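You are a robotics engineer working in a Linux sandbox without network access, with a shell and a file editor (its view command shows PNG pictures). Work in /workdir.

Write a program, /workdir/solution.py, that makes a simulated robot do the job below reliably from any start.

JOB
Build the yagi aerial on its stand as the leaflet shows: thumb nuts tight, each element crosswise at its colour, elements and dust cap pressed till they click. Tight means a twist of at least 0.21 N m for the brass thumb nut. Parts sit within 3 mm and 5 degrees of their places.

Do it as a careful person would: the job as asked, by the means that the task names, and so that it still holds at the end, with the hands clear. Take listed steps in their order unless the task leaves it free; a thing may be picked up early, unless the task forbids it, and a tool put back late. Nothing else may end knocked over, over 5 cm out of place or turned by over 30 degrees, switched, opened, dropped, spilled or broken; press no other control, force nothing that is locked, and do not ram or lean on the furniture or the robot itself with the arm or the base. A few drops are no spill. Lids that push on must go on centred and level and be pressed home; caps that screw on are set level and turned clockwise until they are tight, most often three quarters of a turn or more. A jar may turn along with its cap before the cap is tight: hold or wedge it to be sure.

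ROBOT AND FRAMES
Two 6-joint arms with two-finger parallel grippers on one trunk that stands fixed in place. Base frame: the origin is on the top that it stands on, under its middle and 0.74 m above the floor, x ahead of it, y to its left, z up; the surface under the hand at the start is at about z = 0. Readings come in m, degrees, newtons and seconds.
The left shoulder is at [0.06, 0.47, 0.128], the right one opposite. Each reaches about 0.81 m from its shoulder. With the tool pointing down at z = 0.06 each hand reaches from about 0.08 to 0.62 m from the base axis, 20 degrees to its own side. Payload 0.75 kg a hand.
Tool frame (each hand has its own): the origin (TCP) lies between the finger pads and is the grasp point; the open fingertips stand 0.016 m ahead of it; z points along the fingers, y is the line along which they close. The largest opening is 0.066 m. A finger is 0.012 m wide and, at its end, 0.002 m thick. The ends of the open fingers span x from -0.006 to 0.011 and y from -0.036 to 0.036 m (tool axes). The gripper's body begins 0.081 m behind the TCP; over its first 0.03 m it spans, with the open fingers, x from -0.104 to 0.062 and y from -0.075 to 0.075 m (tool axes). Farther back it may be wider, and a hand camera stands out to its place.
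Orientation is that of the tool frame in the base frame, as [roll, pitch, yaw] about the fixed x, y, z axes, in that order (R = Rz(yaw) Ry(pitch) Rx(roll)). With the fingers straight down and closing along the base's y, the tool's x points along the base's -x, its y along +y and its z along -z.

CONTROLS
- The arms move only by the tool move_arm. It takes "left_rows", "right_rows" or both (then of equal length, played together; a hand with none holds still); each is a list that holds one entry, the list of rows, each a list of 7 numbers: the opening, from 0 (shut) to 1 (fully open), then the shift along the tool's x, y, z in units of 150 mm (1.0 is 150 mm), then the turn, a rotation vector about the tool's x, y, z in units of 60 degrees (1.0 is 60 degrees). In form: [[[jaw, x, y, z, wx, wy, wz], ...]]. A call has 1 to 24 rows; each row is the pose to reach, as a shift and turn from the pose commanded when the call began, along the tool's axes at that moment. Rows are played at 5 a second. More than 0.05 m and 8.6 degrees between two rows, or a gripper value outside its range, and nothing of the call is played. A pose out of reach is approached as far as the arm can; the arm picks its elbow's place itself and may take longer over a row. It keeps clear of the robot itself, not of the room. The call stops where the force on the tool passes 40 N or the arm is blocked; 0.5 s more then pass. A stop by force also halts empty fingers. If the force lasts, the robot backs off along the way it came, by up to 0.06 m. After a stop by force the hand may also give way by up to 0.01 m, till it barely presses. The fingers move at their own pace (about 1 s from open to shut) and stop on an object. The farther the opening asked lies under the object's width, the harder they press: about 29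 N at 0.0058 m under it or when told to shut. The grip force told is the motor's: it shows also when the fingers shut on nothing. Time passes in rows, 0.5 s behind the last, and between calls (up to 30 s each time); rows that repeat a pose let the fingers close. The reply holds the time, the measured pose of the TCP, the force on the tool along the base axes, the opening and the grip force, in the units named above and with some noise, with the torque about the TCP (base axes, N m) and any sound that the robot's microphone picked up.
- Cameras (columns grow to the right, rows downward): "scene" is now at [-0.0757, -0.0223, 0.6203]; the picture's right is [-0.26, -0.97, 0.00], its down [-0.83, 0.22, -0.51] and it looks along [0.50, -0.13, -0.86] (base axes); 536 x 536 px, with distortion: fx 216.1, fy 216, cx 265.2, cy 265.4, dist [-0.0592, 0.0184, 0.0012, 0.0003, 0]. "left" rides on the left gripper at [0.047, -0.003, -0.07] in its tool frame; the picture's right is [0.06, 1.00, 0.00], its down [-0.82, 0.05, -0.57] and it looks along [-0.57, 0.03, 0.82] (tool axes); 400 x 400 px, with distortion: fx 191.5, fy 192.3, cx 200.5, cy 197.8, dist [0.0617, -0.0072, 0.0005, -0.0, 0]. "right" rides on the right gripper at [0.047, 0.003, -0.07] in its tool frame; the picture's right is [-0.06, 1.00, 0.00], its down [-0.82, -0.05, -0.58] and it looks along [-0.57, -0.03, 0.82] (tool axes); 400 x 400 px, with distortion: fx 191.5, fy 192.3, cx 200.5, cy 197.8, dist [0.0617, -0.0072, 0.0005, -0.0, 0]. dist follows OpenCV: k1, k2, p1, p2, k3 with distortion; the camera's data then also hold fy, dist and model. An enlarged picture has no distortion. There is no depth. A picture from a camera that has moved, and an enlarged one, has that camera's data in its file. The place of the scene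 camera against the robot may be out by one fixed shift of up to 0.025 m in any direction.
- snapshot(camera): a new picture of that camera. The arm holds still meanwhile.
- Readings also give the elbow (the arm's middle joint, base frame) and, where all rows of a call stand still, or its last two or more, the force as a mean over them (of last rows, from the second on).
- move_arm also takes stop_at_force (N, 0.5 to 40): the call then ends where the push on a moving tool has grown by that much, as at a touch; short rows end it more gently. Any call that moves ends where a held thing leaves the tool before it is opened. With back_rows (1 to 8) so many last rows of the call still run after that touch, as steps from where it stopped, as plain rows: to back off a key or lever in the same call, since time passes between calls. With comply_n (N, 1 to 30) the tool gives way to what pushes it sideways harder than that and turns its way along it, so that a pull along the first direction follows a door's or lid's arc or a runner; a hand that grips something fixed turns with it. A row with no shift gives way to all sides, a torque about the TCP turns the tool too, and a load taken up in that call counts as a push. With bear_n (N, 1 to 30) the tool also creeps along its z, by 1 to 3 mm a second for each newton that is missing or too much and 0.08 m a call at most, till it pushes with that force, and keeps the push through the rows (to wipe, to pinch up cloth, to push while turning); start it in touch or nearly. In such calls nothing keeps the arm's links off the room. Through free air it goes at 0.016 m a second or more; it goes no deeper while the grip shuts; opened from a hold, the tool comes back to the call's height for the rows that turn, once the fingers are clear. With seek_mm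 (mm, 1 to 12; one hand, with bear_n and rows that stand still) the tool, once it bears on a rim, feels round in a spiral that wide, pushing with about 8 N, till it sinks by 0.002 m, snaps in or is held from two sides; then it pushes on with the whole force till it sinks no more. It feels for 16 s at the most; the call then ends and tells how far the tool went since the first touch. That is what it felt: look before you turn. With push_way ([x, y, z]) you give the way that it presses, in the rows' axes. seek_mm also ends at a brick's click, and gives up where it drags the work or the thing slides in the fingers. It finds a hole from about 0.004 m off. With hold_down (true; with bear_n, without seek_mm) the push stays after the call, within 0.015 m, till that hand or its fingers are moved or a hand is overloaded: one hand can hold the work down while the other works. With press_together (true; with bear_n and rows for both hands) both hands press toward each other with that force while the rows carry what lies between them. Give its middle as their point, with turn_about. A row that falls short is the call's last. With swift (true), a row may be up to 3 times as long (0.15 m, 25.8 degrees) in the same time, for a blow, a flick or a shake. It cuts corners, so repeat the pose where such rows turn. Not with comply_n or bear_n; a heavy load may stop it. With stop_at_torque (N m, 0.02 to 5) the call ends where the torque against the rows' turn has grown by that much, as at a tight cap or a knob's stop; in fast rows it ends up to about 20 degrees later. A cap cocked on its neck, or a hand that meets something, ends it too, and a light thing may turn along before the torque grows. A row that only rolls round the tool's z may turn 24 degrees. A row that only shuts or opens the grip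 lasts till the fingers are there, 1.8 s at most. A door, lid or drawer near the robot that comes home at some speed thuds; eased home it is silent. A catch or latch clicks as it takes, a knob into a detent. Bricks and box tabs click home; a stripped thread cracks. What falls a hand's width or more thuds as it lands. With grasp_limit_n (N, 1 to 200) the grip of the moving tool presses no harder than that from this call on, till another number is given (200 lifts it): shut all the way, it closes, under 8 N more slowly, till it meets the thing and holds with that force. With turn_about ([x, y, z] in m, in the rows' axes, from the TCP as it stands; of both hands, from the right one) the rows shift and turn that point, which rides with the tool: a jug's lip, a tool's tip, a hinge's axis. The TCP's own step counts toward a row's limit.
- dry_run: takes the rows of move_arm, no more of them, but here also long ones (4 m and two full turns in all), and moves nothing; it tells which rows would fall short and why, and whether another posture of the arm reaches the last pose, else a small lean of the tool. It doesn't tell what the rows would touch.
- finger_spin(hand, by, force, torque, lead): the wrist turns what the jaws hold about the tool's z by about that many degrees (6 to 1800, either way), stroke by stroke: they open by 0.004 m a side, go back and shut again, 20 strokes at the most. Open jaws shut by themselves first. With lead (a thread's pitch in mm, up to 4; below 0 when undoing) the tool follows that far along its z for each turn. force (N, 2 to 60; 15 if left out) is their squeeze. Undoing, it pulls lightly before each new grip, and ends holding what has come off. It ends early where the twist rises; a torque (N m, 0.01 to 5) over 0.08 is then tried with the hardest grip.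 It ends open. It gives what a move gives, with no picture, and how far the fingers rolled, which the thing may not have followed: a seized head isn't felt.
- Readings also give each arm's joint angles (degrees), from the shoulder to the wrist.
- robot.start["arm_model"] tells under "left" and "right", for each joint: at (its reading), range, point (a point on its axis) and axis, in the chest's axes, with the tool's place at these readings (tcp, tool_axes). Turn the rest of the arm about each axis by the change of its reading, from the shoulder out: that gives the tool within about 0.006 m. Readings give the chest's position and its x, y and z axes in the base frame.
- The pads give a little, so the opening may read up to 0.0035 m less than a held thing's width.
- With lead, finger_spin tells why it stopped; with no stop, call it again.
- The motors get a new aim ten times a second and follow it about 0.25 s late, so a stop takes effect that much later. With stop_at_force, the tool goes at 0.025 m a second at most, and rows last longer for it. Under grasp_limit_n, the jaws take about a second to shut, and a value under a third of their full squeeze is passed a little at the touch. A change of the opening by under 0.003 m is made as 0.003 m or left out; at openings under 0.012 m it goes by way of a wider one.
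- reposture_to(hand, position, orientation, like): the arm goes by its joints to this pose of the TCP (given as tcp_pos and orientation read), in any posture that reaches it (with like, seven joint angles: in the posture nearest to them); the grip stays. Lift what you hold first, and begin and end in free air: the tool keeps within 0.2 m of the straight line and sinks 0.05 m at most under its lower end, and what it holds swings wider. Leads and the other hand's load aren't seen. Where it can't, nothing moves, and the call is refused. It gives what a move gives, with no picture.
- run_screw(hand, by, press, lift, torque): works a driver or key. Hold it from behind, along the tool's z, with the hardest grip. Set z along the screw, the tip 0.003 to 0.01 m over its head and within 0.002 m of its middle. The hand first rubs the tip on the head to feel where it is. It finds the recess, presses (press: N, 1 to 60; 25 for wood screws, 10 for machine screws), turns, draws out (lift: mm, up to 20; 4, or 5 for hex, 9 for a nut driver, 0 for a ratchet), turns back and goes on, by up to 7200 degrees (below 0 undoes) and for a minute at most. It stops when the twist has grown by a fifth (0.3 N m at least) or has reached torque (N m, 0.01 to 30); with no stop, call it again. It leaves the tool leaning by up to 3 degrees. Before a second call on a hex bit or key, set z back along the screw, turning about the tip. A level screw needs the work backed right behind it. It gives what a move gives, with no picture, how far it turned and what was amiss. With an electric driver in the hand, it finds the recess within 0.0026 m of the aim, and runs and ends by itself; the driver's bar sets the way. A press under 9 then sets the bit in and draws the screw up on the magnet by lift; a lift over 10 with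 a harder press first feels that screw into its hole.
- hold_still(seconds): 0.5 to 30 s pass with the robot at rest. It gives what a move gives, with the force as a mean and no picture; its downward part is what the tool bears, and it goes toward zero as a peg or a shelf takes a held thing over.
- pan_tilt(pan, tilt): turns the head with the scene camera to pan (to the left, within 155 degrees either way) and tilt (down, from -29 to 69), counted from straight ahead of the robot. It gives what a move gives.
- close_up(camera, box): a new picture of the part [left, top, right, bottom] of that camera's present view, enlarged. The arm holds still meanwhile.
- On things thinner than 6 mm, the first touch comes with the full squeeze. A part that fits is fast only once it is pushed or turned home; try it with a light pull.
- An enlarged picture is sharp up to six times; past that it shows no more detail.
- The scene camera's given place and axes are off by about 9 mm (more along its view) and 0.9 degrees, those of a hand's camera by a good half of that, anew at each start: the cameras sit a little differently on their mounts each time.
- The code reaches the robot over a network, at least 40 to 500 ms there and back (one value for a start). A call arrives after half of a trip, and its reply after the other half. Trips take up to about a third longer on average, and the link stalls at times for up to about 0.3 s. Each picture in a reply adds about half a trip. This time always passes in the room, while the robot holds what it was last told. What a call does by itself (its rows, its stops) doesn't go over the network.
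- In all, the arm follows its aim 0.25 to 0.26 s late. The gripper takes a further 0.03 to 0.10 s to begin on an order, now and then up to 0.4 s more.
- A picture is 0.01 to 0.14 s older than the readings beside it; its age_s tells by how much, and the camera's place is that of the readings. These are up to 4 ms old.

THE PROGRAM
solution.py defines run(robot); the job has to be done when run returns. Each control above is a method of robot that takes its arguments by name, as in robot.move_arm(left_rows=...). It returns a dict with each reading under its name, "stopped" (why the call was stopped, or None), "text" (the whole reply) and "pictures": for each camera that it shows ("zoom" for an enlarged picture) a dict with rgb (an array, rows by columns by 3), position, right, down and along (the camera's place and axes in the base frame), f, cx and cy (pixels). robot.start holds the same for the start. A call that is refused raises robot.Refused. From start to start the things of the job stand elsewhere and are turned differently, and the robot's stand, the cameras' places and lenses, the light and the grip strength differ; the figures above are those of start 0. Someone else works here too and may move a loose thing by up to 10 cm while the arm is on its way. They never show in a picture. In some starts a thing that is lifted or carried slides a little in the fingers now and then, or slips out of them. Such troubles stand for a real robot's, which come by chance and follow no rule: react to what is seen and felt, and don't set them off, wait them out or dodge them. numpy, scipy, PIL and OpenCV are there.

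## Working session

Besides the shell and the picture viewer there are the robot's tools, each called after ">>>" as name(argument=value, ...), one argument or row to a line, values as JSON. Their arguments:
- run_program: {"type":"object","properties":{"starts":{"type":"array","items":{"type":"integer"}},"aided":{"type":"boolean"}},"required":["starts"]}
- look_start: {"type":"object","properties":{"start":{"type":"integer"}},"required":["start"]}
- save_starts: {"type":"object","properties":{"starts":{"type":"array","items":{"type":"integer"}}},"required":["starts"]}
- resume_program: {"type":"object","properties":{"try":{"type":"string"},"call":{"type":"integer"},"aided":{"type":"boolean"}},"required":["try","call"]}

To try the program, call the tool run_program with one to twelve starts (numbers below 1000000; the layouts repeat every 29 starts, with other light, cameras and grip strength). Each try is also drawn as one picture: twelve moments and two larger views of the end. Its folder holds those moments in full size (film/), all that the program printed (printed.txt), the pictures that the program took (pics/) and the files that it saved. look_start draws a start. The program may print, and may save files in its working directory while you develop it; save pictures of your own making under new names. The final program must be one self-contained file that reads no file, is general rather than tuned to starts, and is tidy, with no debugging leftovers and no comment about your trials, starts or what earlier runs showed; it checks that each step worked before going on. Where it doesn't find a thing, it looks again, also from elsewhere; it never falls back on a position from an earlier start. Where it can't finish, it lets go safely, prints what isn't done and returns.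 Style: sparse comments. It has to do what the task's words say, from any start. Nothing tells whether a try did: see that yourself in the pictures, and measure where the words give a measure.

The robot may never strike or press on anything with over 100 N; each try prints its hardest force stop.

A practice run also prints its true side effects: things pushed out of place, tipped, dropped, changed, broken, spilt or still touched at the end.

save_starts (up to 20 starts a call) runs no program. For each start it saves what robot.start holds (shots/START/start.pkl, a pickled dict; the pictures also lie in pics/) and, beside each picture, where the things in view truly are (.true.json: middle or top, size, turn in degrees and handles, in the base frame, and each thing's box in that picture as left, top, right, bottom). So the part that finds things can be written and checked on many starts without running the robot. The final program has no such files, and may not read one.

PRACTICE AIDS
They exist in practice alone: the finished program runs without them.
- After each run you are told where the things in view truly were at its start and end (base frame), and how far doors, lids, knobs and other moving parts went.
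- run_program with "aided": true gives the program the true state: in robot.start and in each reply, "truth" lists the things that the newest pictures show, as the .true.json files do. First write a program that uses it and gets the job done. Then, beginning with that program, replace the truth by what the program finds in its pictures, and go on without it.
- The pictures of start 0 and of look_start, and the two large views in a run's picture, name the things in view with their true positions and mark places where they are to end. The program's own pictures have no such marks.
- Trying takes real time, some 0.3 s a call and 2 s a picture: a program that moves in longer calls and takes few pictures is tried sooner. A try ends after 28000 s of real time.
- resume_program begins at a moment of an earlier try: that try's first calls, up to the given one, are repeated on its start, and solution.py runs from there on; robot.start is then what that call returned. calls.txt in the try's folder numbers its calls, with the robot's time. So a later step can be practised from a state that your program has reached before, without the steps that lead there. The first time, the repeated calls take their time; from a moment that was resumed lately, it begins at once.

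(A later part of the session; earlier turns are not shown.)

>>> run_program(
  starts=[0,2,3,4,5,6],
  aided=true,
)

```text
start 0: the program ran to its end; ended at 846 s after 525 calls; force stops 2, the hardest at 52 N; side effects: yagi nut0 is still touched; yagi nut1 is still touched; picture: runs/035_start0/film.png
truly, at the start (base frame, m): aerial boom middle [0.385, -0.097, 0.01], turned -89.0 degrees; brass thumb nut middle [0.474, 0.193, 0.008], turned -93.0 degrees; brass thumb nut middle [0.426, 0.203, 0.008], turned -92.0 degrees; black reflector middle [0.484, 0.067, 0.006], turned -162.0 degrees; white dipole middle [0.238, 0.036, 0.01], turned -174.0 degrees; red director middle [0.205, 0.267, 0.006], turned -16.0 degrees; red director middle [0.181, 0.387, 0.006], turned 6.0 degrees; red director middle [0.465, -0.242, 0.006], turned -119.0 degrees; yellow director middle [0.315, -0.092, 0.014], turned 40.0 degrees; yellow director middle [0.444, -0.411, 0.006], turned 19.0 degrees; yellow director middle [0.302, -0.364, 0.01], turned -81.0 degrees; blue director middle [0.412, 0.263, 0.006], turned -18.0 degrees; blue director middle [0.387, -0.618, 0.006], turned -147.0 degrees; blue director middle [0.212, -0.305, 0.006], turned -22.0 degrees; blue director middle [0.187, -0.386, 0.006], turned -155.0 degrees; orange dust cap middle [0.502, 0.264, 0.007], turned -65.0 degrees
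truly, at the end (base frame, m): aerial boom middle [0.29, -0.1, 0.05], turned -90.0 degrees; brass thumb nut middle [0.29, 0.125, 0.083], turned 131.0 degrees; brass thumb nut middle [0.29, 0.128, 0.068], turned -81.0 degrees; black reflector middle [0.484, 0.067, 0.006], turned -162.0 degrees; white dipole middle [0.238, 0.036, 0.01], turned -174.0 degrees; red director middle [0.205, 0.267, 0.006], turned -16.0 degrees; red director middle [0.181, 0.387, 0.006], turned 6.0 degrees; red director middle [0.465, -0.242, 0.006], turned -119.0 degrees; yellow director middle [0.187, -0.121, 0.006], turned -60.0 degrees; yellow director middle [0.444, -0.411, 0.006], turned 19.0 degrees; yellow director middle [0.384, -0.473, 0.006], turned 150.0 degrees; yellow director middle [0.133, -0.635, 0.006], turned -114.0 degrees; blue director middle [0.412, 0.263, 0.006], turned -18.0 degrees; blue director middle [0.387, -0.618, 0.006], turned -147.0 degrees; blue director middle [0.212, -0.305, 0.006], turned -22.0 degrees; blue director middle [0.187, -0.386, 0.006], turned -155.0 degrees
FAILED 4 the nut does not go on

start 2: the program ran to its end; ended at 712 s after 481 calls; force stops 10, the hardest at 61 N; side effects: yagi nut0 is still touched; yagi nut1 is still touched; picture: runs/035_start2/film.png
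truly, at the start (base frame, m): aerial boom middle [0.432, -0.039, 0.01], turned 91.0 degrees; brass thumb nut middle [0.371, 0.239, 0.008], turned -94.0 degrees; brass thumb nut middle [0.367, 0.311, 0.008], turned -80.0 degrees; black reflector middle [0.496, 0.328, 0.006], turned -97.0 degrees; white dipole middle [0.275, -0.002, 0.016], turned -39.0 degrees; red director middle [0.16, 0.322, 0.006], turned 135.0 degrees; red director middle [0.524, 0.247, 0.006], turned 34.0 degrees; red director middle [0.465, -0.617, 0.006], turned 92.0 degrees; yellow director middle [0.181, 0.096, 0.006], turned 172.0 degrees; yellow director middle [0.279, -0.626, 0.006], turned -105.0 degrees; yellow director middle [0.254, -0.2, 0.014], turned -177.0 degrees; yellow director middle [0.199, -0.475, 0.006], turned 36.0 degrees; blue director middle [0.109, 0.198, 0.006], turned 119.0 degrees; blue director middle [0.498, -0.431, 0.006], turned 152.0 degrees; blue director middle [0.275, -0.335, 0.015], turned -45.0 degrees; blue director middle [0.406, -0.347, 0.006], turned 56.0 degrees
truly, at the end (base frame, m): aerial boom middle [0.291, -0.101, 0.05], turned -90.0 degrees; brass thumb nut middle [0.29, 0.128, 0.068], turned 98.0 degrees; brass thumb nut middle [0.293, 0.121, 0.083], turned -110.0 degrees; white dipole middle [0.161, -0.083, 0.008], turned -90.0 degrees; red director middle [0.16, 0.322, 0.006], turned 135.0 degrees; red director middle [0.524, 0.247, 0.006], turned 34.0 degrees; red director middle [0.465, -0.617, 0.006], turned 92.0 degrees; yellow director middle [0.181, 0.096, 0.006], turned 172.0 degrees; yellow director middle [0.279, -0.626, 0.006], turned -105.0 degrees; yellow director middle [0.254, -0.2, 0.014], turned -177.0 degrees;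 yellow director middle [0.199, -0.475, 0.006], turned 36.0 degrees; blue director middle [0.109, 0.198, 0.006], turned 119.0 degrees; blue director middle [0.498, -0.431, 0.006], turned 152.0 degrees; blue director middle [0.275, -0.335, 0.015], turned -45.0 degrees; blue director middle [0.406, -0.347, 0.006], turned 56.0 degrees; orange dust cap middle [0.083, 0.258, 0.007], turned 169.0 degrees
FAILED 4 the nut does not go on

start 3: the program ran to its end; ended at 1519 s after 971 calls; force stops 3, the hardest at 40 N; side effects: none; picture: runs/035_start3/film.png
truly, at the start (base frame, m): aerial boom middle [0.377, 0.036, 0.01], turned -88.0 degrees; brass thumb nut middle [0.48, 0.398, 0.008], turned -97.0 degrees; brass thumb nut middle [0.368, 0.427, 0.008], turned -92.0 degrees; black reflector middle [0.157, 0.602, 0.006], turned 47.0 degrees; white dipole middle [0.154, 0.132, 0.008], turned -21.0 degrees; red director middle [0.452, 0.59, 0.006], turned 63.0 degrees; red director middle [0.486, 0.136, 0.006], turned -89.0 degrees; red director middle [0.436, -0.267, 0.006], turned -122.0 degrees; yellow director middle [0.363, 0.528, 0.006], turned 15.0 degrees; yellow director middle [0.422, -0.366, 0.006], turned -91.0 degrees; yellow director middle [0.415, -0.485, 0.006], turned -86.0 degrees; yellow director middle [0.121, -0.326, 0.006], turned -162.0 degrees; blue director middle [0.296, 0.1, 0.014], turned -165.0 degrees; blue director middle [0.182, -0.119, 0.006], turned 131.0 degrees; blue director middle [0.291, 0.004, 0.014], turned -139.0 degrees; blue director middle [0.115, -0.234, 0.006], turned 130.0 degrees
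truly, at the end (base frame, m): aerial boom middle [0.292, 0.101, 0.05], turned -90.0 degrees; brass thumb nut middle [0.29, 0.273, 0.068], turned -46.0 degrees; brass thumb nut middle [0.29, 0.328, 0.068], turned -83.0 degrees; black reflector middle [0.291, 0.229, 0.065], turned -89.0 degrees; white dipole middle [0.291, 0.199, 0.07], turned -89.0 degrees; red director middle [0.291, 0.109, 0.065], turned -89.0 degrees; red director middle [0.291, 0.169, 0.065], turned -89.0 degrees; red director middle [0.291, 0.139, 0.065], turned -88.0 degrees; yellow director middle [0.292, 0.019, 0.065], turned -89.0 degrees; yellow director middle [0.292, 0.049, 0.065], turned -88.0 degrees; yellow director middle [0.292, -0.011, 0.065], turned -89.0 degrees; yellow director middle [0.292, 0.079, 0.065], turned -92.0 degrees; blue director middle [0.293, -0.131, 0.065], turned -89.0 degrees; blue director middle [0.293, -0.071, 0.065], turned -90.0 degrees; blue director middle [0.292, -0.041, 0.065], turned -88.0 degrees; blue director middle [0.293, -0.101, 0.065], turned -89.0 degrees
DONE

start 4: the program ran to its end; ended at 1384 s after 947 calls; force stops 0; side effects: none; picture: runs/035_start4/film.png
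truly, at the start (base frame, m): aerial boom middle [0.412, -0.045, 0.01], turned -88.0 degrees; brass thumb nut middle [0.337, 0.156, 0.008], turned 8.0 degrees; brass thumb nut middle [0.342, 0.258, 0.008], turned -102.0 degrees; black reflector middle [0.432, 0.394, 0.006], turned -1.0 degrees; white dipole middle [0.236, 0.074, 0.016], turned 85.0 degrees; red director middle [0.12, 0.352, 0.006], turned 123.0 degrees; red director middle [0.335, 0.042, 0.006], turned 136.0 degrees; red director middle [0.142, -0.329, 0.006], turned 125.0 degrees; yellow director middle [0.36, 0.52, 0.006], turned 146.0 degrees; yellow director middle [0.171, -0.038, 0.006], turned -77.0 degrees; yellow director middle [0.509, -0.245, 0.006], turned -34.0 degrees; yellow director middle [0.349, -0.333, 0.006], turned 154.0 degrees; blue director middle [0.248, 0.218, 0.009], turned 108.0 degrees; blue director middle [0.225, -0.132, 0.014], turned 85.0 degrees; blue director middle [0.338, -0.218, 0.006], turned 90.0 degrees; blue director middle [0.14, -0.214, 0.006], turned 11.0 degrees
truly, at the end (base frame, m): aerial boom middle [0.241, -0.049, 0.05], turned -90.0 degrees; brass thumb nut middle [0.24, 0.178, 0.068], turned 19.0 degrees; brass thumb nut middle [0.24, 0.123, 0.068], turned -112.0 degrees; black reflector middle [0.24, 0.079, 0.065], turned -88.0 degrees; white dipole middle [0.24, 0.049, 0.07], turned -88.0 degrees; red director middle [0.241, -0.041, 0.065], turned -89.0 degrees; red director middle [0.241, 0.019, 0.065], turned -90.0 degrees; red director middle [0.241, -0.011, 0.065], turned -89.0 degrees; yellow director middle [0.241, -0.161, 0.065], turned -89.0 degrees; yellow director middle [0.241, -0.071, 0.065], turned -89.0 degrees; yellow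 director middle [0.241, -0.131, 0.065], turned -89.0 degrees; yellow director middle [0.241, -0.101, 0.065], turned -90.0 degrees; blue director middle [0.248, 0.218, 0.009], turned 108.0 degrees; blue director middle [0.241, -0.251, 0.065], turned -90.0 degrees; blue director middle [0.241, -0.191, 0.065], turned -90.0 degrees; blue director middle [0.241, -0.221, 0.065], turned -89.0 degrees
FAILED 18 no way to move the blue part

start 5: the program ran to its end; ended at 2434 s after 1336 calls; force stops 0; side effects: none; picture: runs/035_start5/film.png
truly, at the start (base frame, m): aerial boom middle [0.39, 0.1, 0.01], turned -90.0 degrees; brass thumb nut middle [0.526, 0.405, 0.008], turned -9.0 degrees; brass thumb nut middle [0.582, 0.389, 0.008], turned 55.0 degrees; black reflector middle [0.399, 0.465, 0.006], turned 110.0 degrees; white dipole middle [0.469, 0.142, 0.008], turned 17.0 degrees; red director middle [0.186, 0.344, 0.006], turned 89.0 degrees; red director middle [0.24, 0.296, 0.009], turned -178.0 degrees; red director middle [0.241, -0.199, 0.006], turned 167.0 degrees; yellow director middle [0.257, 0.658, 0.006], turned 113.0 degrees; yellow director middle [0.138, -0.066, 0.006], turned 159.0 degrees; yellow director middle [0.495, -0.106, 0.006], turned -43.0 degrees; yellow director middle [0.336, -0.012, 0.008], turned 0.0 degrees; blue director middle [0.175, 0.096, 0.006], turned 21.0 degrees; blue director middle [0.292, 0.126, 0.014], turned 87.0 degrees; blue director middle [0.168, -0.249, 0.006], turned -75.0 degrees; blue director middle [0.226, -0.407, 0.006], turned 29.0 degrees
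truly, at the end (base frame, m): aerial boom middle [0.291, 0.1, 0.05], turned -90.0 degrees; brass thumb nut middle [0.29, 0.328, 0.068], turned 98.0 degrees; brass thumb nut middle [0.431, 0.473, 0.015], turned 105.0 degrees; black reflector middle [0.398, 0.466, 0.006], turned 136.0 degrees; white dipole middle [0.469, 0.142, 0.008], turned 17.0 degrees; red director middle [0.186, 0.344, 0.006], turned 89.0 degrees; red director middle [0.24, 0.296, 0.009], turned -178.0 degrees; red director middle [0.241, -0.199, 0.006], turned 167.0 degrees; yellow director middle [0.138, -0.066, 0.006], turned 159.0 degrees; yellow director middle [0.495, -0.106, 0.006], turned -43.0 degrees; yellow director middle [0.336, -0.012, 0.008], turned 0.0 degrees; blue director middle [0.175, 0.096, 0.006], turned 21.0 degrees; blue director middle [0.209, 0.206, 0.006], turned 60.0 degrees; blue director middle [0.168, -0.249, 0.006], turned -75.0 degrees; blue director middle [0.226, -0.407, 0.006], turned 29.0 degrees; orange dust cap middle [0.368, 0.591, 0.007], turned -35.0 degrees
FAILED 5 no nut part is to be found

start 6: the program ran to its end; ended at 623 s after 405 calls; force stops 28, the hardest at 54 N; side effects: yagi boom is still touched; yagi nut0 is still touched; picture: runs/035_start6/film.png
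truly, at the start (base frame, m): aerial boom middle [0.436, 0.041, 0.01], turned 91.0 degrees; brass thumb nut middle [0.407, 0.435, 0.008], turned 43.0 degrees; brass thumb nut middle [0.39, 0.499, 0.008], turned -65.0 degrees; black reflector middle [0.204, 0.466, 0.006], turned 17.0 degrees; red director middle [0.1, 0.214, 0.006], turned 147.0 degrees; red director middle [0.562, 0.543, 0.006], turned -25.0 degrees; red director middle [0.392, -0.403, 0.006], turned -179.0 degrees; yellow director middle [0.537, 0.287, 0.006], turned 105.0 degrees; yellow director middle [0.196, -0.235, 0.006], turned -159.0 degrees; yellow director middle [0.287, -0.114, 0.014], turned 115.0 degrees; yellow director middle [0.239, -0.453, 0.006], turned -77.0 degrees; blue director middle [0.278, 0.119, 0.014], turned 82.0 degrees; blue director middle [0.376, -0.264, 0.006], turned 130.0 degrees; blue director middle [0.121, -0.063, 0.006], turned 162.0 degrees; blue director middle [0.329, -0.518, 0.006], turned -7.0 degrees; orange dust cap middle [0.376, 0.586, 0.007], turned 99.0 degrees
truly, at the end (base frame, m): aerial boom middle [0.29, 0.1, 0.05], turned -90.0 degrees; brass thumb nut middle [0.29, 0.328, 0.074], turned 76.0 degrees; brass thumb nut middle [0.291, 0.325, 0.089], turned 11.0 degrees; black reflector middle [0.204, 0.466, 0.006], turned 17.0 degrees; white dipole middle [0.561, 0.401, 0.008], turned -137.0 degrees; red director middle [0.1, 0.214, 0.006], turned 147.0 degrees; red director middle [0.392, -0.403, 0.006], turned -179.0 degrees; yellow director middle [0.537, 0.287, 0.006], turned 105.0 degrees; yellow director middle [0.196, -0.235, 0.006], turned -159.0 degrees; yellow director middle [0.131, -0.164, 0.006], turned -120.0 degrees;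 yellow director middle [0.239, -0.453, 0.006], turned -77.0 degrees; blue director middle [0.21, 0.207, 0.006], turned 60.0 degrees; blue director middle [0.376, -0.264, 0.006], turned 130.0 degrees; blue director middle [0.121, -0.063, 0.006], turned 162.0 degrees; blue director middle [0.329, -0.518, 0.006], turned -7.0 degrees; left element block middle [0.29, 0.485, 0.01], turned -90.0 degrees
FAILED 4 the nut does not go on
```

```bash
cd /workdir; ls; ls runs | tail -12; wc -l src/*; for s in 0 2 6 5 4; do echo "=== $s"; grep -nE "TROUBLE|FAILED|STEP" runs/035_start$s/log.txt | head -40; done
```

```text
D.pkl
__pycache__
build.sh
c_parts_old.py
cal.pkl
cal2.pkl
cal3.py
calib_dev.py
common.py
dev.py
ed.py
mont.py
pics
pics.py
res.sh
runs
shots
snaps.py
solution.py
src
start0
survey.py
t.py
t1.py
t2.py
v
029_start1
030_start1
031_start1
032_start1
033_start1
034_start1
035_start0
035_start2
035_start3
035_start4
035_start5
035_start6
   173 src/a_kin.py
   317 src/b_fit.py
   156 src/c_parts.py
   182 src/d_arm.py
   217 src/e_see.py
   342 src/f_cell.py
   317 src/g_hands.py
   390 src/h_job.py
    43 src/x1.py
    21 src/x2.py
    37 src/x3.py
    14 src/x4.py
     2 src/x5.py
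     4 src/x6.py
    17 src/x7.py
     5 src/x8.py
    40 src/xbase.py
    60 src/xdev.py
  2337 total
=== 0
1:[0] STEP 0 find the stand
25:[83] STEP 1 clear the stand
50:[134] STEP 2 put the boom on the studs
72:[195] STEP 3 clear the bench beside the boom
82:[195] STEP 4 tighten thumb nut 1
137:[352] TROUBLE the thumb nut does not get tight
145:[367] TROUBLE the nut part has slipped
148:[372] TROUBLE the nut part is not where it was
163:[429] TROUBLE the nut does not go on
178:[477] TROUBLE the nut does not go on
193:[525] TROUBLE the nut does not go on
194:[525] FAILED 4 the nut does not go on
=== 2
1:[0] STEP 0 find the stand
25:[84] STEP 1 clear the stand
40:[113] STEP 2 put the boom on the studs
58:[164] STEP 3 clear the bench beside the boom
66:[167] STEP 4 tighten thumb nut 1
126:[315] TROUBLE the thumb nut does not get tight
134:[327] TROUBLE the nut part has slipped
149:[359] TROUBLE the nut does not go on
164:[400] TROUBLE the nut does not go on
179:[444] TROUBLE the nut does not go on
194:[481] TROUBLE the nut does not go on
195:[481] FAILED 4 the nut does not go on
=== 6
1:[0] STEP 0 find the stand
25:[84] STEP 1 clear the stand
46:[130] STEP 2 put the boom on the studs
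64:[181] STEP 3 clear the bench beside the boom
70:[181] STEP 4 tighten thumb nut 1
82:[209] TROUBLE the nut has left the stud
85:[213] TROUBLE the nut part is not where it was
107:[261] TROUBLE the nut does not go on
127:[312] TROUBLE the nut does not go on
155:[359] TROUBLE the nut does not go on
173:[405] TROUBLE the nut does not go on
174:[405] FAILED 4 the nut does not go on
=== 5
1:[0] STEP 0 find the stand
25:[81] STEP 1 clear the stand
42:[112] STEP 2 put the boom on the studs
60:[160] STEP 3 clear the bench beside the boom
70:[160] STEP 4 tighten thumb nut 1
78:[178] TROUBLE stopped in row 5 (left hand): the held thing left the tool; the commanded pose is now the measured one
87:[193] TROUBLE stopped in row 5 (left hand): the held thing left the tool; the commanded pose is now the measured one
117:[272] STEP 5 tighten thumb nut 2
118:[423] TROUBLE no nut part is to be found
119:[589] TROUBLE no nut part is to be found
120:[764] TROUBLE no nut part is to be found
121:[947] TROUBLE no nut part is to be found
122:[1137] TROUBLE no nut part is to be found
123:[1336] TROUBLE no nut part is to be found
124:[1336] FAILED 5 no nut part is to be found
=== 4
1:[0] STEP 0 find the stand
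25:[85] STEP 1 clear the stand
52:[136] STEP 2 put the boom on the studs
70:[184] STEP 3 clear the bench beside the boom
83:[184] STEP 4 tighten thumb nut 1
127:[298] STEP 5 tighten thumb nut 2
160:[386] STEP 6 press in element 1 (black)
187:[458] STEP 7 press in element 2 (white)
206:[484] STEP 8 press in element 3 (red)
227:[526] STEP 9 press in element 4 (red)
233:[536] TROUBLE the fingers do not get round the red part
259:[583] STEP 10 press in element 5 (red)
286:[634] STEP 11 press in element 6 (yellow)
312:[683] STEP 12 press in element 7 (yellow)
333:[715] STEP 13 press in element 8 (yellow)
359:[755] STEP 14 press in element 9 (yellow)
395:[822] STEP 15 press in element 10 (blue)
413:[852] STEP 16 press in element 11 (blue)
431:[878] STEP 17 press in element 12 (blue)
484:[947] STEP 18 press in element 13 (blue)
486:[947] TROUBLE no way to move the blue part
488:[947] TROUBLE no way to move the blue part
490:[947] TROUBLE no way to move the blue part
492:[947] TROUBLE no way to move the blue part
494:[947] TROUBLE no way to move the blue part
496:[947] TROUBLE no way to move the blue part
497:[947] FAILED 18 no way to move the blue part
```

```bash
cd /workdir; cat src/h_job.py
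```

```text
class Job(Hands):
    """The steps of the leaflet."""

    def seat(self):
        return self.stand.T @ frame([0, 0, SEAT])

    def socket(self, slot):
        return self.seat() @ frame([SOCKETS[slot], 0, 0], rz(math.pi))

    def home(self, kind):
        """Where the first part of a kind belongs."""
        return self.socket(ORDER.index(kind)) if kind in ORDER else self.seat() if kind == 'nut' else raised(self.socket(1), 0.021)

    def get_ready(self):
        for arm in self.arms:
            arm.sync()
            arm.move(raised(arm.pose(), max(0.01, 0.27 - arm.pose()[2, 3])), 0.04)
        self.find_fixtures()
        self.calibrate()
        for x in (0, 160, 320, 470):
            self.inspect(apply(self.stand.T, mm(x, 0, 10)), span=0.24)

    def clear_site(self):
        """Moves the parts that would be hard to get at beside the finished aerial."""
        aerial = [Thing('boom', self.seat())] + [Thing(kind, self.socket(slot)) for slot, kind in enumerate(ORDER)]
        fixed = self.body + self.furniture + [self.stand] + aerial
        for part in sorted(self.parts, key=lambda t: -gap(t.shape, t.T, aerial, 0.11)):
            if not part.built and gap(part.shape, part.T, aerial, 0.11) < 0.11 and self.confirm(part):
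                easy = any(cost < 2.5 for cost, _, _ in self.choices(part.T, grasps(part.kind), fixed, count=1))
                self.debug('site', part.kind, part.middle * 1e3, 'easy', easy)
                if not easy and self.choices(part.T, grasps(part.kind), self.things(part), count=1):
                    self.restage(part, self.takers(part.kind, self.home(part.kind)), part.middle, aerial)

    def boom_fit(self, arm, T, xs, slack, turn, held=False):
        """The boom's pose from views of the stretches at xs."""
        views = [arm.look(apply(T, [x, 0, 0]), span, held) for x, span in xs]
        covers = arm.fingers(held) + ([] if held else self.stand.solids[3:5])
        guesses = [T @ frame([shift, 0, 0]) for shift in ((-0.02, 0, 0.02) if slack > 0.006 else (0,))]
        prior = about(doubt(slack, turn, T[:3, :3]), apply(T, [xs[0][0], 0, 0]), T[:3, 3])
        fits = [best_fit(views[0], SHAPES['boom'], [G], views[0].pixels(min(2 * slack, 0.014), apply(T, [xs[0][0], 0, 0])), prior, covers) for G in guesses]
        fit = max(fits, key=lambda fit: fit.score + 0.03 * marks_match(views, fit.T))
        return fit_shape(views, SHAPES['boom'], fit.T, prior, covers, (8, 5, 3), anchor=T)

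    def boom_grasp(self, middle, goal):
        boom, options = self.boom, []
        for arm, shift, tilt, side in itertools.product(self.arms, (0, -12, 12), (0, 15, -15, 28, -28), (1, -1)):
            grasp = Grasp(mm(middle + shift, 0, -15 + 5 * abs(math.sin(tilt * RAD))), ry(tilt * RAD) @ -EZ, EY * side, 22)
            ends = [arm.solve(T @ grasp.T) for T in (boom.T, goal, raised(goal, 0.04))]
            if all(q is not None and q[2] > 0.4 for q in ends):
                cost = abs(shift) / 10 + abs(tilt) / 20 + 0.5 * (side > 0) + max(0, 1.0 - min(q[2] for q in ends))
                options.append((cost + 0.1 * self.effort(ends[0], ends[1]), arm, grasp))
        for _, arm, grasp in sorted(options, key=lambda o: o[0]):
            if self.reachable(arm, boom.T @ grasp.T, grasp.opening, self.things(boom)) > 0.003:
                return arm, grasp
        raise Trouble('there is no way to take the boom')

    def boom_views(self, hold, scale=1.0):
        """The stretches of the boom that the camera of a hand with this hold shows."""
        x, ahead = inv(hold)[0, 3], -np.sign(hold[0, 0])
        return [(x + 0.01 * ahead, 0.13 * scale)] + [(x + 0.16 * ahead, 0.1 * scale)] * bool(0 < x + 0.16 * ahead < 0.46)

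    def check_boom_hold(self, arm):
        fit = self.boom_fit(arm, arm.hold, self.boom_views(arm.hold), 0.003, (1, 3, 1), True)
        self.debug('   hold', fit.score, between(arm.hold, fit.T) * [1e3, 1e3, 1e3, 57, 57, 57])
        if fit.score < 0.35 or arm.width < 0.015:
            raise Trouble('the boom has slipped')
        arm.hold = fit.T

    def take_boom(self, middle, goal):
        """Grips the boom near middle (mm) so that the hand can bring it to goal."""
        boom = self.boom
        arm, grasp = self.boom_grasp(middle, goal)
        self.debug('boom', arm.hand, grasp.T[:3, 3] * 1e3, grasp.T[:3, 0])
        arm.jaw = 1.0
        self.travel(arm, arm.solve(backed(boom.T @ grasp.T, 0.07), 0))
        for distance, slack in ((0.035, 0.012), (0.02, 0.003)):
            fit = self.boom_fit(arm, boom.T, self.boom_views(inv(grasp.T), 1.5), slack, (1, 1, 2))
            self.debug('   fit', fit.score, between(boom.T, fit.T) * [1e3, 1e3, 1e3, 57, 57, 57])
            if fit.score < 0.4:
                self.boom = None
                raise Trouble('the boom is not where it was')
            boom.put(fit.T)
            arm.move(backed(boom.T @ grasp.T, distance))
            arm.jaw = grasp.opening / WIDEST
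        arm.move(boom.T @ grasp.T, 0.005)
        arm.settle(boom.T @ grasp.T, 0.001, tries=2)
        arm.take(boom)
        for part in self.parts:
            part.sure &= gap(part.shape, part.T, [boom], 0.01) >= 0.01
        return arm

    def wiggle(self, arm, top, bottom, radius, turns=2):
        """Lowers the load from one pose to the other along a spiral, so that it finds its way in."""
        poses = [shifted(nudged(top, between(top, bottom) * t), rz(2 * math.pi * turns * t) @ EX * radius * min(1, 2.5 * t, 8 * (1 - t)))
                 for t in np.linspace(0, 1, 8 * turns + 1)[1:]]
        path = [arm.solve(T @ inv(arm.hold), 0) for T in poses]
        if any(q is None for q in path):
            raise Trouble('a pose is out of reach')
        return arm.follow(path, False)

    def sloping(self, seat, rise, along=0.0):
        """The boom with its far end on the rest block and its drilled end raised."""
        pivot = frame(mm(55, 0, -17))
        return seat @ frame([along, 0, rise]) @ pivot @ frame(R=ry(math.atan2(rise, 0.353))) @ inv(pivot)

    def bring_boom(self):
        """Rests the boom on the stand, its holes short of the studs."""
        goal = self.sloping(self.seat(), 0.0323, 0.012)
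        arm = self.take_boom(228, goal)
        arm.move(raised(arm.pose(), 0.05))
        self.check_boom_hold(arm)
        self.travel(arm, arm.solve(raised(goal, 0.025) @ inv(arm.hold), 0))
        self.check_boom_hold(arm)
        arm.move(raised(goal, 0.008) @ inv(arm.hold))
        arm.move(raised(goal, -0.001) @ inv(arm.hold), 0.002)
        self.check_boom_hold(arm)
        self.debug('   down', between(goal, arm.pose() @ arm.hold) * [1e3, 1e3, 1e3, 57, 57, 57], arm.reply[arm.hand + '_wrist_force'])
        self.release(arm, 0.04)

    def thread_boom(self):
        """Takes the resting boom between its holes and lets it down over the studs."""
        arm = self.take_boom(27, self.seat())
        studs, holes = apply(self.stand.T, mm(27, 0, 40)), mm(40, 0, -17)
        arm.move(raised(arm.pose(), 0.004), 0.002)
        for radius in (0.0004, 0.0015, 0.003):
            self.check_boom_hold(arm)
            seat = self.site(arm, studs, 0.2, [self.stand]) @ self.seat()
            above = self.sloping(seat, 0.0365)
            arm.move(above @ inv(arm.hold), 0.003)
            arm.settle(above @ inv(arm.hold), 0.0006, apply(arm.hold, holes))
            self.snap('above')
            self.wiggle(arm, above, self.sloping(seat, 0.023), radius)
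            self.check_boom_hold(arm)
            self.debug('   wiggle', radius * 1e3, (apply(inv(seat) @ arm.pose() @ arm.hold, holes) - holes) * 1e3, arm.reply[arm.hand + '_wrist_force'])
            if (apply(inv(seat) @ arm.pose() @ arm.hold, holes) - holes)[2] < 0.0285:
                break
            arm.move(above @ inv(arm.hold), 0.003)
        else:
            raise Trouble('the boom does not go onto the studs')
        self.wiggle(arm, self.sloping(seat, 0.023), self.sloping(seat, -0.002), 0.0003)
        self.debug('   down', (apply(inv(seat) @ arm.pose() @ arm.hold, holes) - holes) * 1e3, arm.reply[arm.hand + '_wrist_force'])
        self.release(arm, 0.036)
        fit = self.boom_fit(arm, seat, [(0.035, 0.16)], 0.003, 1)
        miss = apply(inv(seat) @ fit.T, holes) - holes
        self.debug('   seated', fit.score, miss * 1e3, between(seat, fit.T)[3:] * 57)
        self.boom.put(fit.T)
        if fit.score < 0.35 or abs(miss).max() > 0.0035:
            raise Trouble('the boom does not lie on the stand')
        self.boom.put(self.seat())
        self.boom.built = True

    def mount_boom(self):
        for _ in range(3):
            if self.boom is None:
                self.survey()
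        if self.boom is None:
            raise Trouble('the boom is not to be seen')
        if np.linalg.norm(self.boom.T[:3, 3] - self.seat()[:3, 3]) > 0.06 or self.boom.T[2, 3] < 0.05:
            self.bring_boom()
        self.thread_boom()

    def upright_poses(self, arm, home, hold, yaws):
        """Poses of a round part at home, one for each heading of the camera at which the arm gets it there."""
        found = []
        for yaw in yaws:
            T = home @ frame(R=rz(yaw * RAD - heading(-inv(hold)[:3, 0])))
            qs = [arm.solve(raised(T, height) @ inv(hold), 6 * RAD) for height in (0, 0.04)]
            if all(q is not None and q[2] > 0.45 for q in qs):
                found.append((qs[0][5] * arm.chain.side, T))
        return [T for _, T in sorted(found, key=lambda f: f[0])]

    def site(self, arm, place, span, marks):
        """The shift of the fixed things marks near a place, as this arm's readings have it just now."""
        view, shape = arm.look(place, span), joined(*((t.shape, shifted(t.T, -place)) for t in marks))
        fit = best_fit(view, shape, [frame(place)], view.pixels(0.006, place), doubt((0.003, 0.003, 0.002), 0.3), self.covers(arm, place, *marks), 1, (9, 6, 4, 3))
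        self.debug('   site', fit.score, between(frame(place), fit.T) * [1e3, 1e3, 1e3, 57, 57, 57])
        if fit.score < 0.3:
            raise Trouble('the aerial is not made out')
        return fit.T @ frame(-place)

    def takers(self, kind, home):
        """Each (arm, grasp) that can bring a part of this kind to home."""
        if kind in COLOUR:
            vertical = [g for g in grasps(kind) if g.cost == 0]
            return [(arm, g) for arm in self.arms if self.upright_poses(arm, home, inv(vertical[0].T), range(0, 360, 90)) for g in vertical]
        found = []
        for arm, grasp in itertools.product(self.arms, slanted(kind)):
            qs = [arm.solve(raised(home, height) @ grasp.T, 7 * RAD) for height in (0, 0.04)]
            if all(q is not None and q[2] > 0.7 and q[4] > 0.3 for q in qs):
                found.append((arm, grasp))
        return found

    def set_over(self, kind, home, top, span, marks):
        """Brings a round part down over the pin that stands top high on home."""
        arm = self.fetch(kind, self.takers(kind, home), home[:3, 3])
        T = self.upright_poses(arm, home, arm.hold, range(0, 360, 15))[0]
        self.travel(arm, arm.solve(shifted(T, (T @ inv(arm.hold))[:3, 0] * 0.028 + EZ * (top + 0.016)) @ inv(arm.hold), 0))
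        self.check_hold(arm)
        T = self.site(arm, home[:3, 3], span, marks) @ T
        arm.move(raised(T, top + 0.012) @ inv(arm.hold))
        for radius in (0.0005, 0.0015, 0.0025):
            arm.move(raised(T, top + 0.004) @ inv(arm.hold), 0.004)
            arm.settle(raised(T, top + 0.004) @ inv(arm.hold), 0.0006, arm.hold[:3, 3])
            self.wiggle(arm, raised(T, top + 0.002), raised(T, top - 0.007), radius)
            self.check_hold(arm)
            self.debug('   set', between(T, arm.pose() @ arm.hold) * [1e3, 1e3, 1e3, 57, 57, 57], arm.reply[arm.hand + '_wrist_force'])
            if (inv(T) @ arm.pose() @ arm.hold)[2, 3] < top - 0.0023:
                return arm, T
        raise Trouble('the %s does not go on' % kind)

    def find_nut(self, arm, nut):
        fit = self.refit(arm.look(nut.middle, 0.07), nut, nut.T, 0.003, 1, arm.fingers())
        if fit.score < 0.5:
            raise Trouble('the nut has left the stud')
        nut.put(frame(fit.T[:3, 3]))
        return nut.T[:3, 3]

    def screw(self, arm, nut, seat):
        """Turns the held nut down in long strokes of the wrist, till it stands on the boom and resists twice."""
        side, limit, centre, height, firm = arm.chain.side, 165 * RAD, None, 0.008, 0
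        for stroke in range(16):
            before = arm.q[5]
            stop = arm.roll(limit - before * side, (23 if height > 0.0028 else 6 if firm else 11) * RAD, stop_at_torque=0.28)
            turned, twist = abs(arm.q[5] - before), -arm.reply[arm.hand + '_torque'][2]
            self.debug('   roll', stop, turned / RAD, arm.reply[arm.hand + '_torque'], arm.reply[arm.hand + '_wrist_force'], arm.pose()[:3, 3] * 1e3, arm.reply['clock'])
            if arm.load:
                nut.put(arm.pose() @ arm.hold)
                arm.load = None
            arm.grip(0.044)
            seen = self.find_nut(arm, nut)
            height = seen[2] - seat[2, 3]
            self.debug('   height', (seen - seat[:3, 3]) * 1e3)
            firm = firm + 1 if stop and height < 0.0035 else 0
            if firm >= 2 and turned < 60 * RAD and twist > 0.21:
                return
            if centre is None:
                arm.roll(-math.pi)
                centre = (seen + self.find_nut(arm, nut)) / 2
            arm.roll(max(-limit - arm.q[5] * side, -math.pi / 2 if firm else -9))
            arm.settle(frame([*centre[:2], seen[2] + 0.0195], pointing(heading(-arm.pose()[:3, 0]))), 0.0007, tries=3)
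            arm.grip(0)
        raise Trouble('the thumb nut does not get tight')

    def fasten(self, x):
        arm, seat = self.set_over('nut', self.seat() @ frame([x, 0, 0]), 0.0123, 0.16, [self.stand, self.boom])
        nut = arm.load
        self.screw(arm, nut, seat)
        arm.move(raised(arm.pose(), 0.03))
        nut.put(self.seat() @ frame([x, 0, 0]))
        nut.built = True

    def sight_socket(self, arm, slot, home, turn=0.7):
        """Measures the hold and the socket in one picture; returns the socket as this arm's readings have it just now."""
        view = self.check_hold(arm, turn, self.boom.solids)
        place, offset = home[:3, 3], inv(self.boom.T) @ self.socket(slot)
        guess = frame(place, self.socket(slot)[:3, :3]) @ inv(offset)
        prior = about(doubt(0.003, 0.7), place, guess[:3, 3])
        fit = best_fit(view, socket_shape(slot), [guess], view.pixels(0.009, place), prior, self.covers(arm, place, self.boom), 1, (12, 8, 5, 3))
        home = fit.T @ offset
        rel = inv(home) @ arm.pose() @ arm.hold
        self.debug('   boom', fit.score, between(self.socket(slot), home) * [1e3, 1e3, 1e3, 57, 57, 57], 'tip', (apply(rel, mm(0, 0, -12)) + mm(0, 0, 12)) * 1e3, rotvec(rel[:3, :3]) * 57, arm.reply[arm.hand + '_wrist_force'])
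        if fit.score < 0.35:
            raise Trouble('the socket is not made out')
        return home

    def insert(self, arm, slot):
        """Lowers the held element till its peg stands in the socket; returns the socket's pose."""
        home, tip, drift = self.socket(slot), -PEG * EZ, np.zeros(3)
        self.travel(arm, arm.solve(raised(home, 0.034) @ inv(arm.hold), 0))
        home = self.sight_socket(arm, slot, home)
        for tries in range(6):
            arm.move(raised(home, 0.018) @ inv(arm.hold), 0.004)
            home = self.sight_socket(arm, slot, home, 3 if tries else 1)
            aim = shifted(home, -drift)
            arm.move(raised(aim, 0.015) @ inv(arm.hold), 0.004)
            self.debug('   settle', arm.settle(raised(aim, 0.015) @ inv(arm.hold), 0.0008, apply(arm.hold, tip)) * 1e3)
            arm.move(raised(aim, 0.008) @ inv(arm.hold), 0.002, learn=False)
            self.debug('   low', (apply(inv(home) @ arm.pose() @ arm.hold, tip) - tip) * 1e3)
            for force, stir in ((6, 0), (8, 0.0012)):
                arm.bear(arm.pose(), force, apply(arm.hold, tip), stir)
                home = self.sight_socket(arm, slot, home, 2)
                T = arm.pose() @ arm.hold
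                miss = apply(T, tip) - apply(home, tip)
                if miss[2] < 0.0075 and np.linalg.norm((T - home)[:2, 3]) < 0.004:
                    return home
                if np.linalg.norm(miss[:2]) > 0.002:
                    break
            drift = np.clip(drift + 0.3 * miss * [1, 1, 0], -0.0015, 0.0015)
            arm.move(raised(arm.pose(), 0.017 - miss[2]), 0.004, learn=False)
        raise Trouble('the %s element does not go into its socket' % ORDER[slot])

    def push(self, arm, T, point, forces):
        """Presses this point of the tool down toward where T has it, harder each time, till it clicks."""
        for force in forces:
            if arm.clicked or arm.bear(T, force, point):
                break
            self.debug('   bear', force, arm.reply[arm.hand + '_wrist_force'], arm.reply[arm.hand + '_torque'], between(T, arm.pose()) * [1e3, 1e3, 1e3, 57, 57, 57])
        arm.follow([arm.q], False)

    def leave(self, arm, seen, home):
        """Pushes the load, which stands in its place, as hard as the grip allows, and lets go."""
        part = arm.load
        self.push(arm, seen @ inv(arm.hold), arm.hold[:3, 3], (9, 15))
        self.release(arm, arm.width + 0.011, 0.03)
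        part.put(home)
        part.built, part.clicked = True, arm.clicked

    def press(self, part):
        """Presses a part that stands in its place with the shut fingertips till it clicks."""
        top, tip = EZ * part.shape.points[:, 2].max(), mm(3.2, 0, 16)
        pokes = [Grasp(top, -EZ, rz(a * RAD) @ EY, 0, abs(a) / 180) for a in (0, 90, -90, 180)]
        for _, arm, poke in self.choices(part.T, pokes, self.things(part), count=3):
            if part.clicked:
                break
            arm.jaw, arm.clicked = 0.6, False
            self.travel(arm, arm.solve(backed(part.T @ poke.T, 0.025), 0))
            fit = self.refit(arm.look(part.middle, 0.09), part, raised(part.T, 0.003), 0.004, 1.5, self.covers(arm, part.middle, part))
            self.debug('press', part.kind, arm.hand, fit.score, between(part.T, fit.T) * [1e3, 1e3, 1e3, 57, 57, 57])
            if fit.score < 0.45:
                continue
            goal, arm.jaw = frame(fit.T[:3, 3], part.T[:3, :3]) @ poke.T, 0.0
            arm.move(backed(goal, 0.007), 0.004)
            arm.settle(backed(goal, 0.007), 0.001, tip)
            arm.move(goal, 0.003, learn=False)
            self.push(arm, raised(goal, -0.003), tip, (10, 17, 23, 28, 33))
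            arm.move(backed(goal, 0.03))
            part.clicked = arm.clicked
        if not part.clicked:
            raise Trouble('the %s part does not click' % part.kind)

    def standing(self, home):
        return next((t for t in self.parts if t.built and np.allclose(t.T[:3, 3], home[:3, 3])), None)

    def mount_element(self, slot):
        home = self.socket(slot)
        if not self.standing(home):
            arm = self.fetch(ORDER[slot], self.takers(ORDER[slot], home), home[:3, 3])
            arm.clicked = False
            self.leave(arm, self.insert(arm, slot), home)
        self.press(self.standing(home))

    def mount_cap(self):
        home = self.home('cap')
        if not self.standing(home):
            for arm in self.arms:
                arm.clicked = False
            marks = [self.standing(self.socket(slot)) for slot in range(3)]
            self.leave(*self.set_over('cap', home, 0.01, 0.11, marks), home)
        self.press(self.standing(home))

    def steps(self):
        return ([('find the stand', self.get_ready), ('clear the stand', self.clear_site), ('put the boom on the studs', self.mount_boom),
                 ('clear the bench beside the boom', self.clear_site)]
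                + [('tighten thumb nut %d' % (k + 1), functools.partial(self.fasten, x)) for k, x in enumerate(STUDS)]
                + [('press in element %d (%s)' % (k + 1, kind), functools.partial(self.mount_element, k)) for k, kind in enumerate(ORDER)]
                + [('press on the dust cap', self.mount_cap), ('take the hands clear', self.withdraw)])

    def withdraw(self):
        for arm in self.arms:
            if arm.load:
                self.put_back(arm)
        for arm in self.arms:
            self.park(arm)

    def attempt(self, step, tries=6):
        """Runs a step, again after each mishap; returns what went wrong if it never works."""
        for self.failures in range(tries):
            try:
                for arm in self.arms:
                    if arm.load:
                        self.put_back(arm)
                return step()
            except (Trouble, self.robot.Refused) as error:
                why = str(error)
                self.debug('TROUBLE', why)
        return why


def run(robot):
    job = Job(robot)
    steps = job.steps()
    for k, (name, step) in enumerate(steps):
        why = job.attempt(step)
        if why:
            job.attempt(job.withdraw, 2)
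            print('Stopped: %s. Not done: %s.' % (why, '; '.join(name for name, _ in steps[k:])))
            return
    print('The aerial is built.')
```

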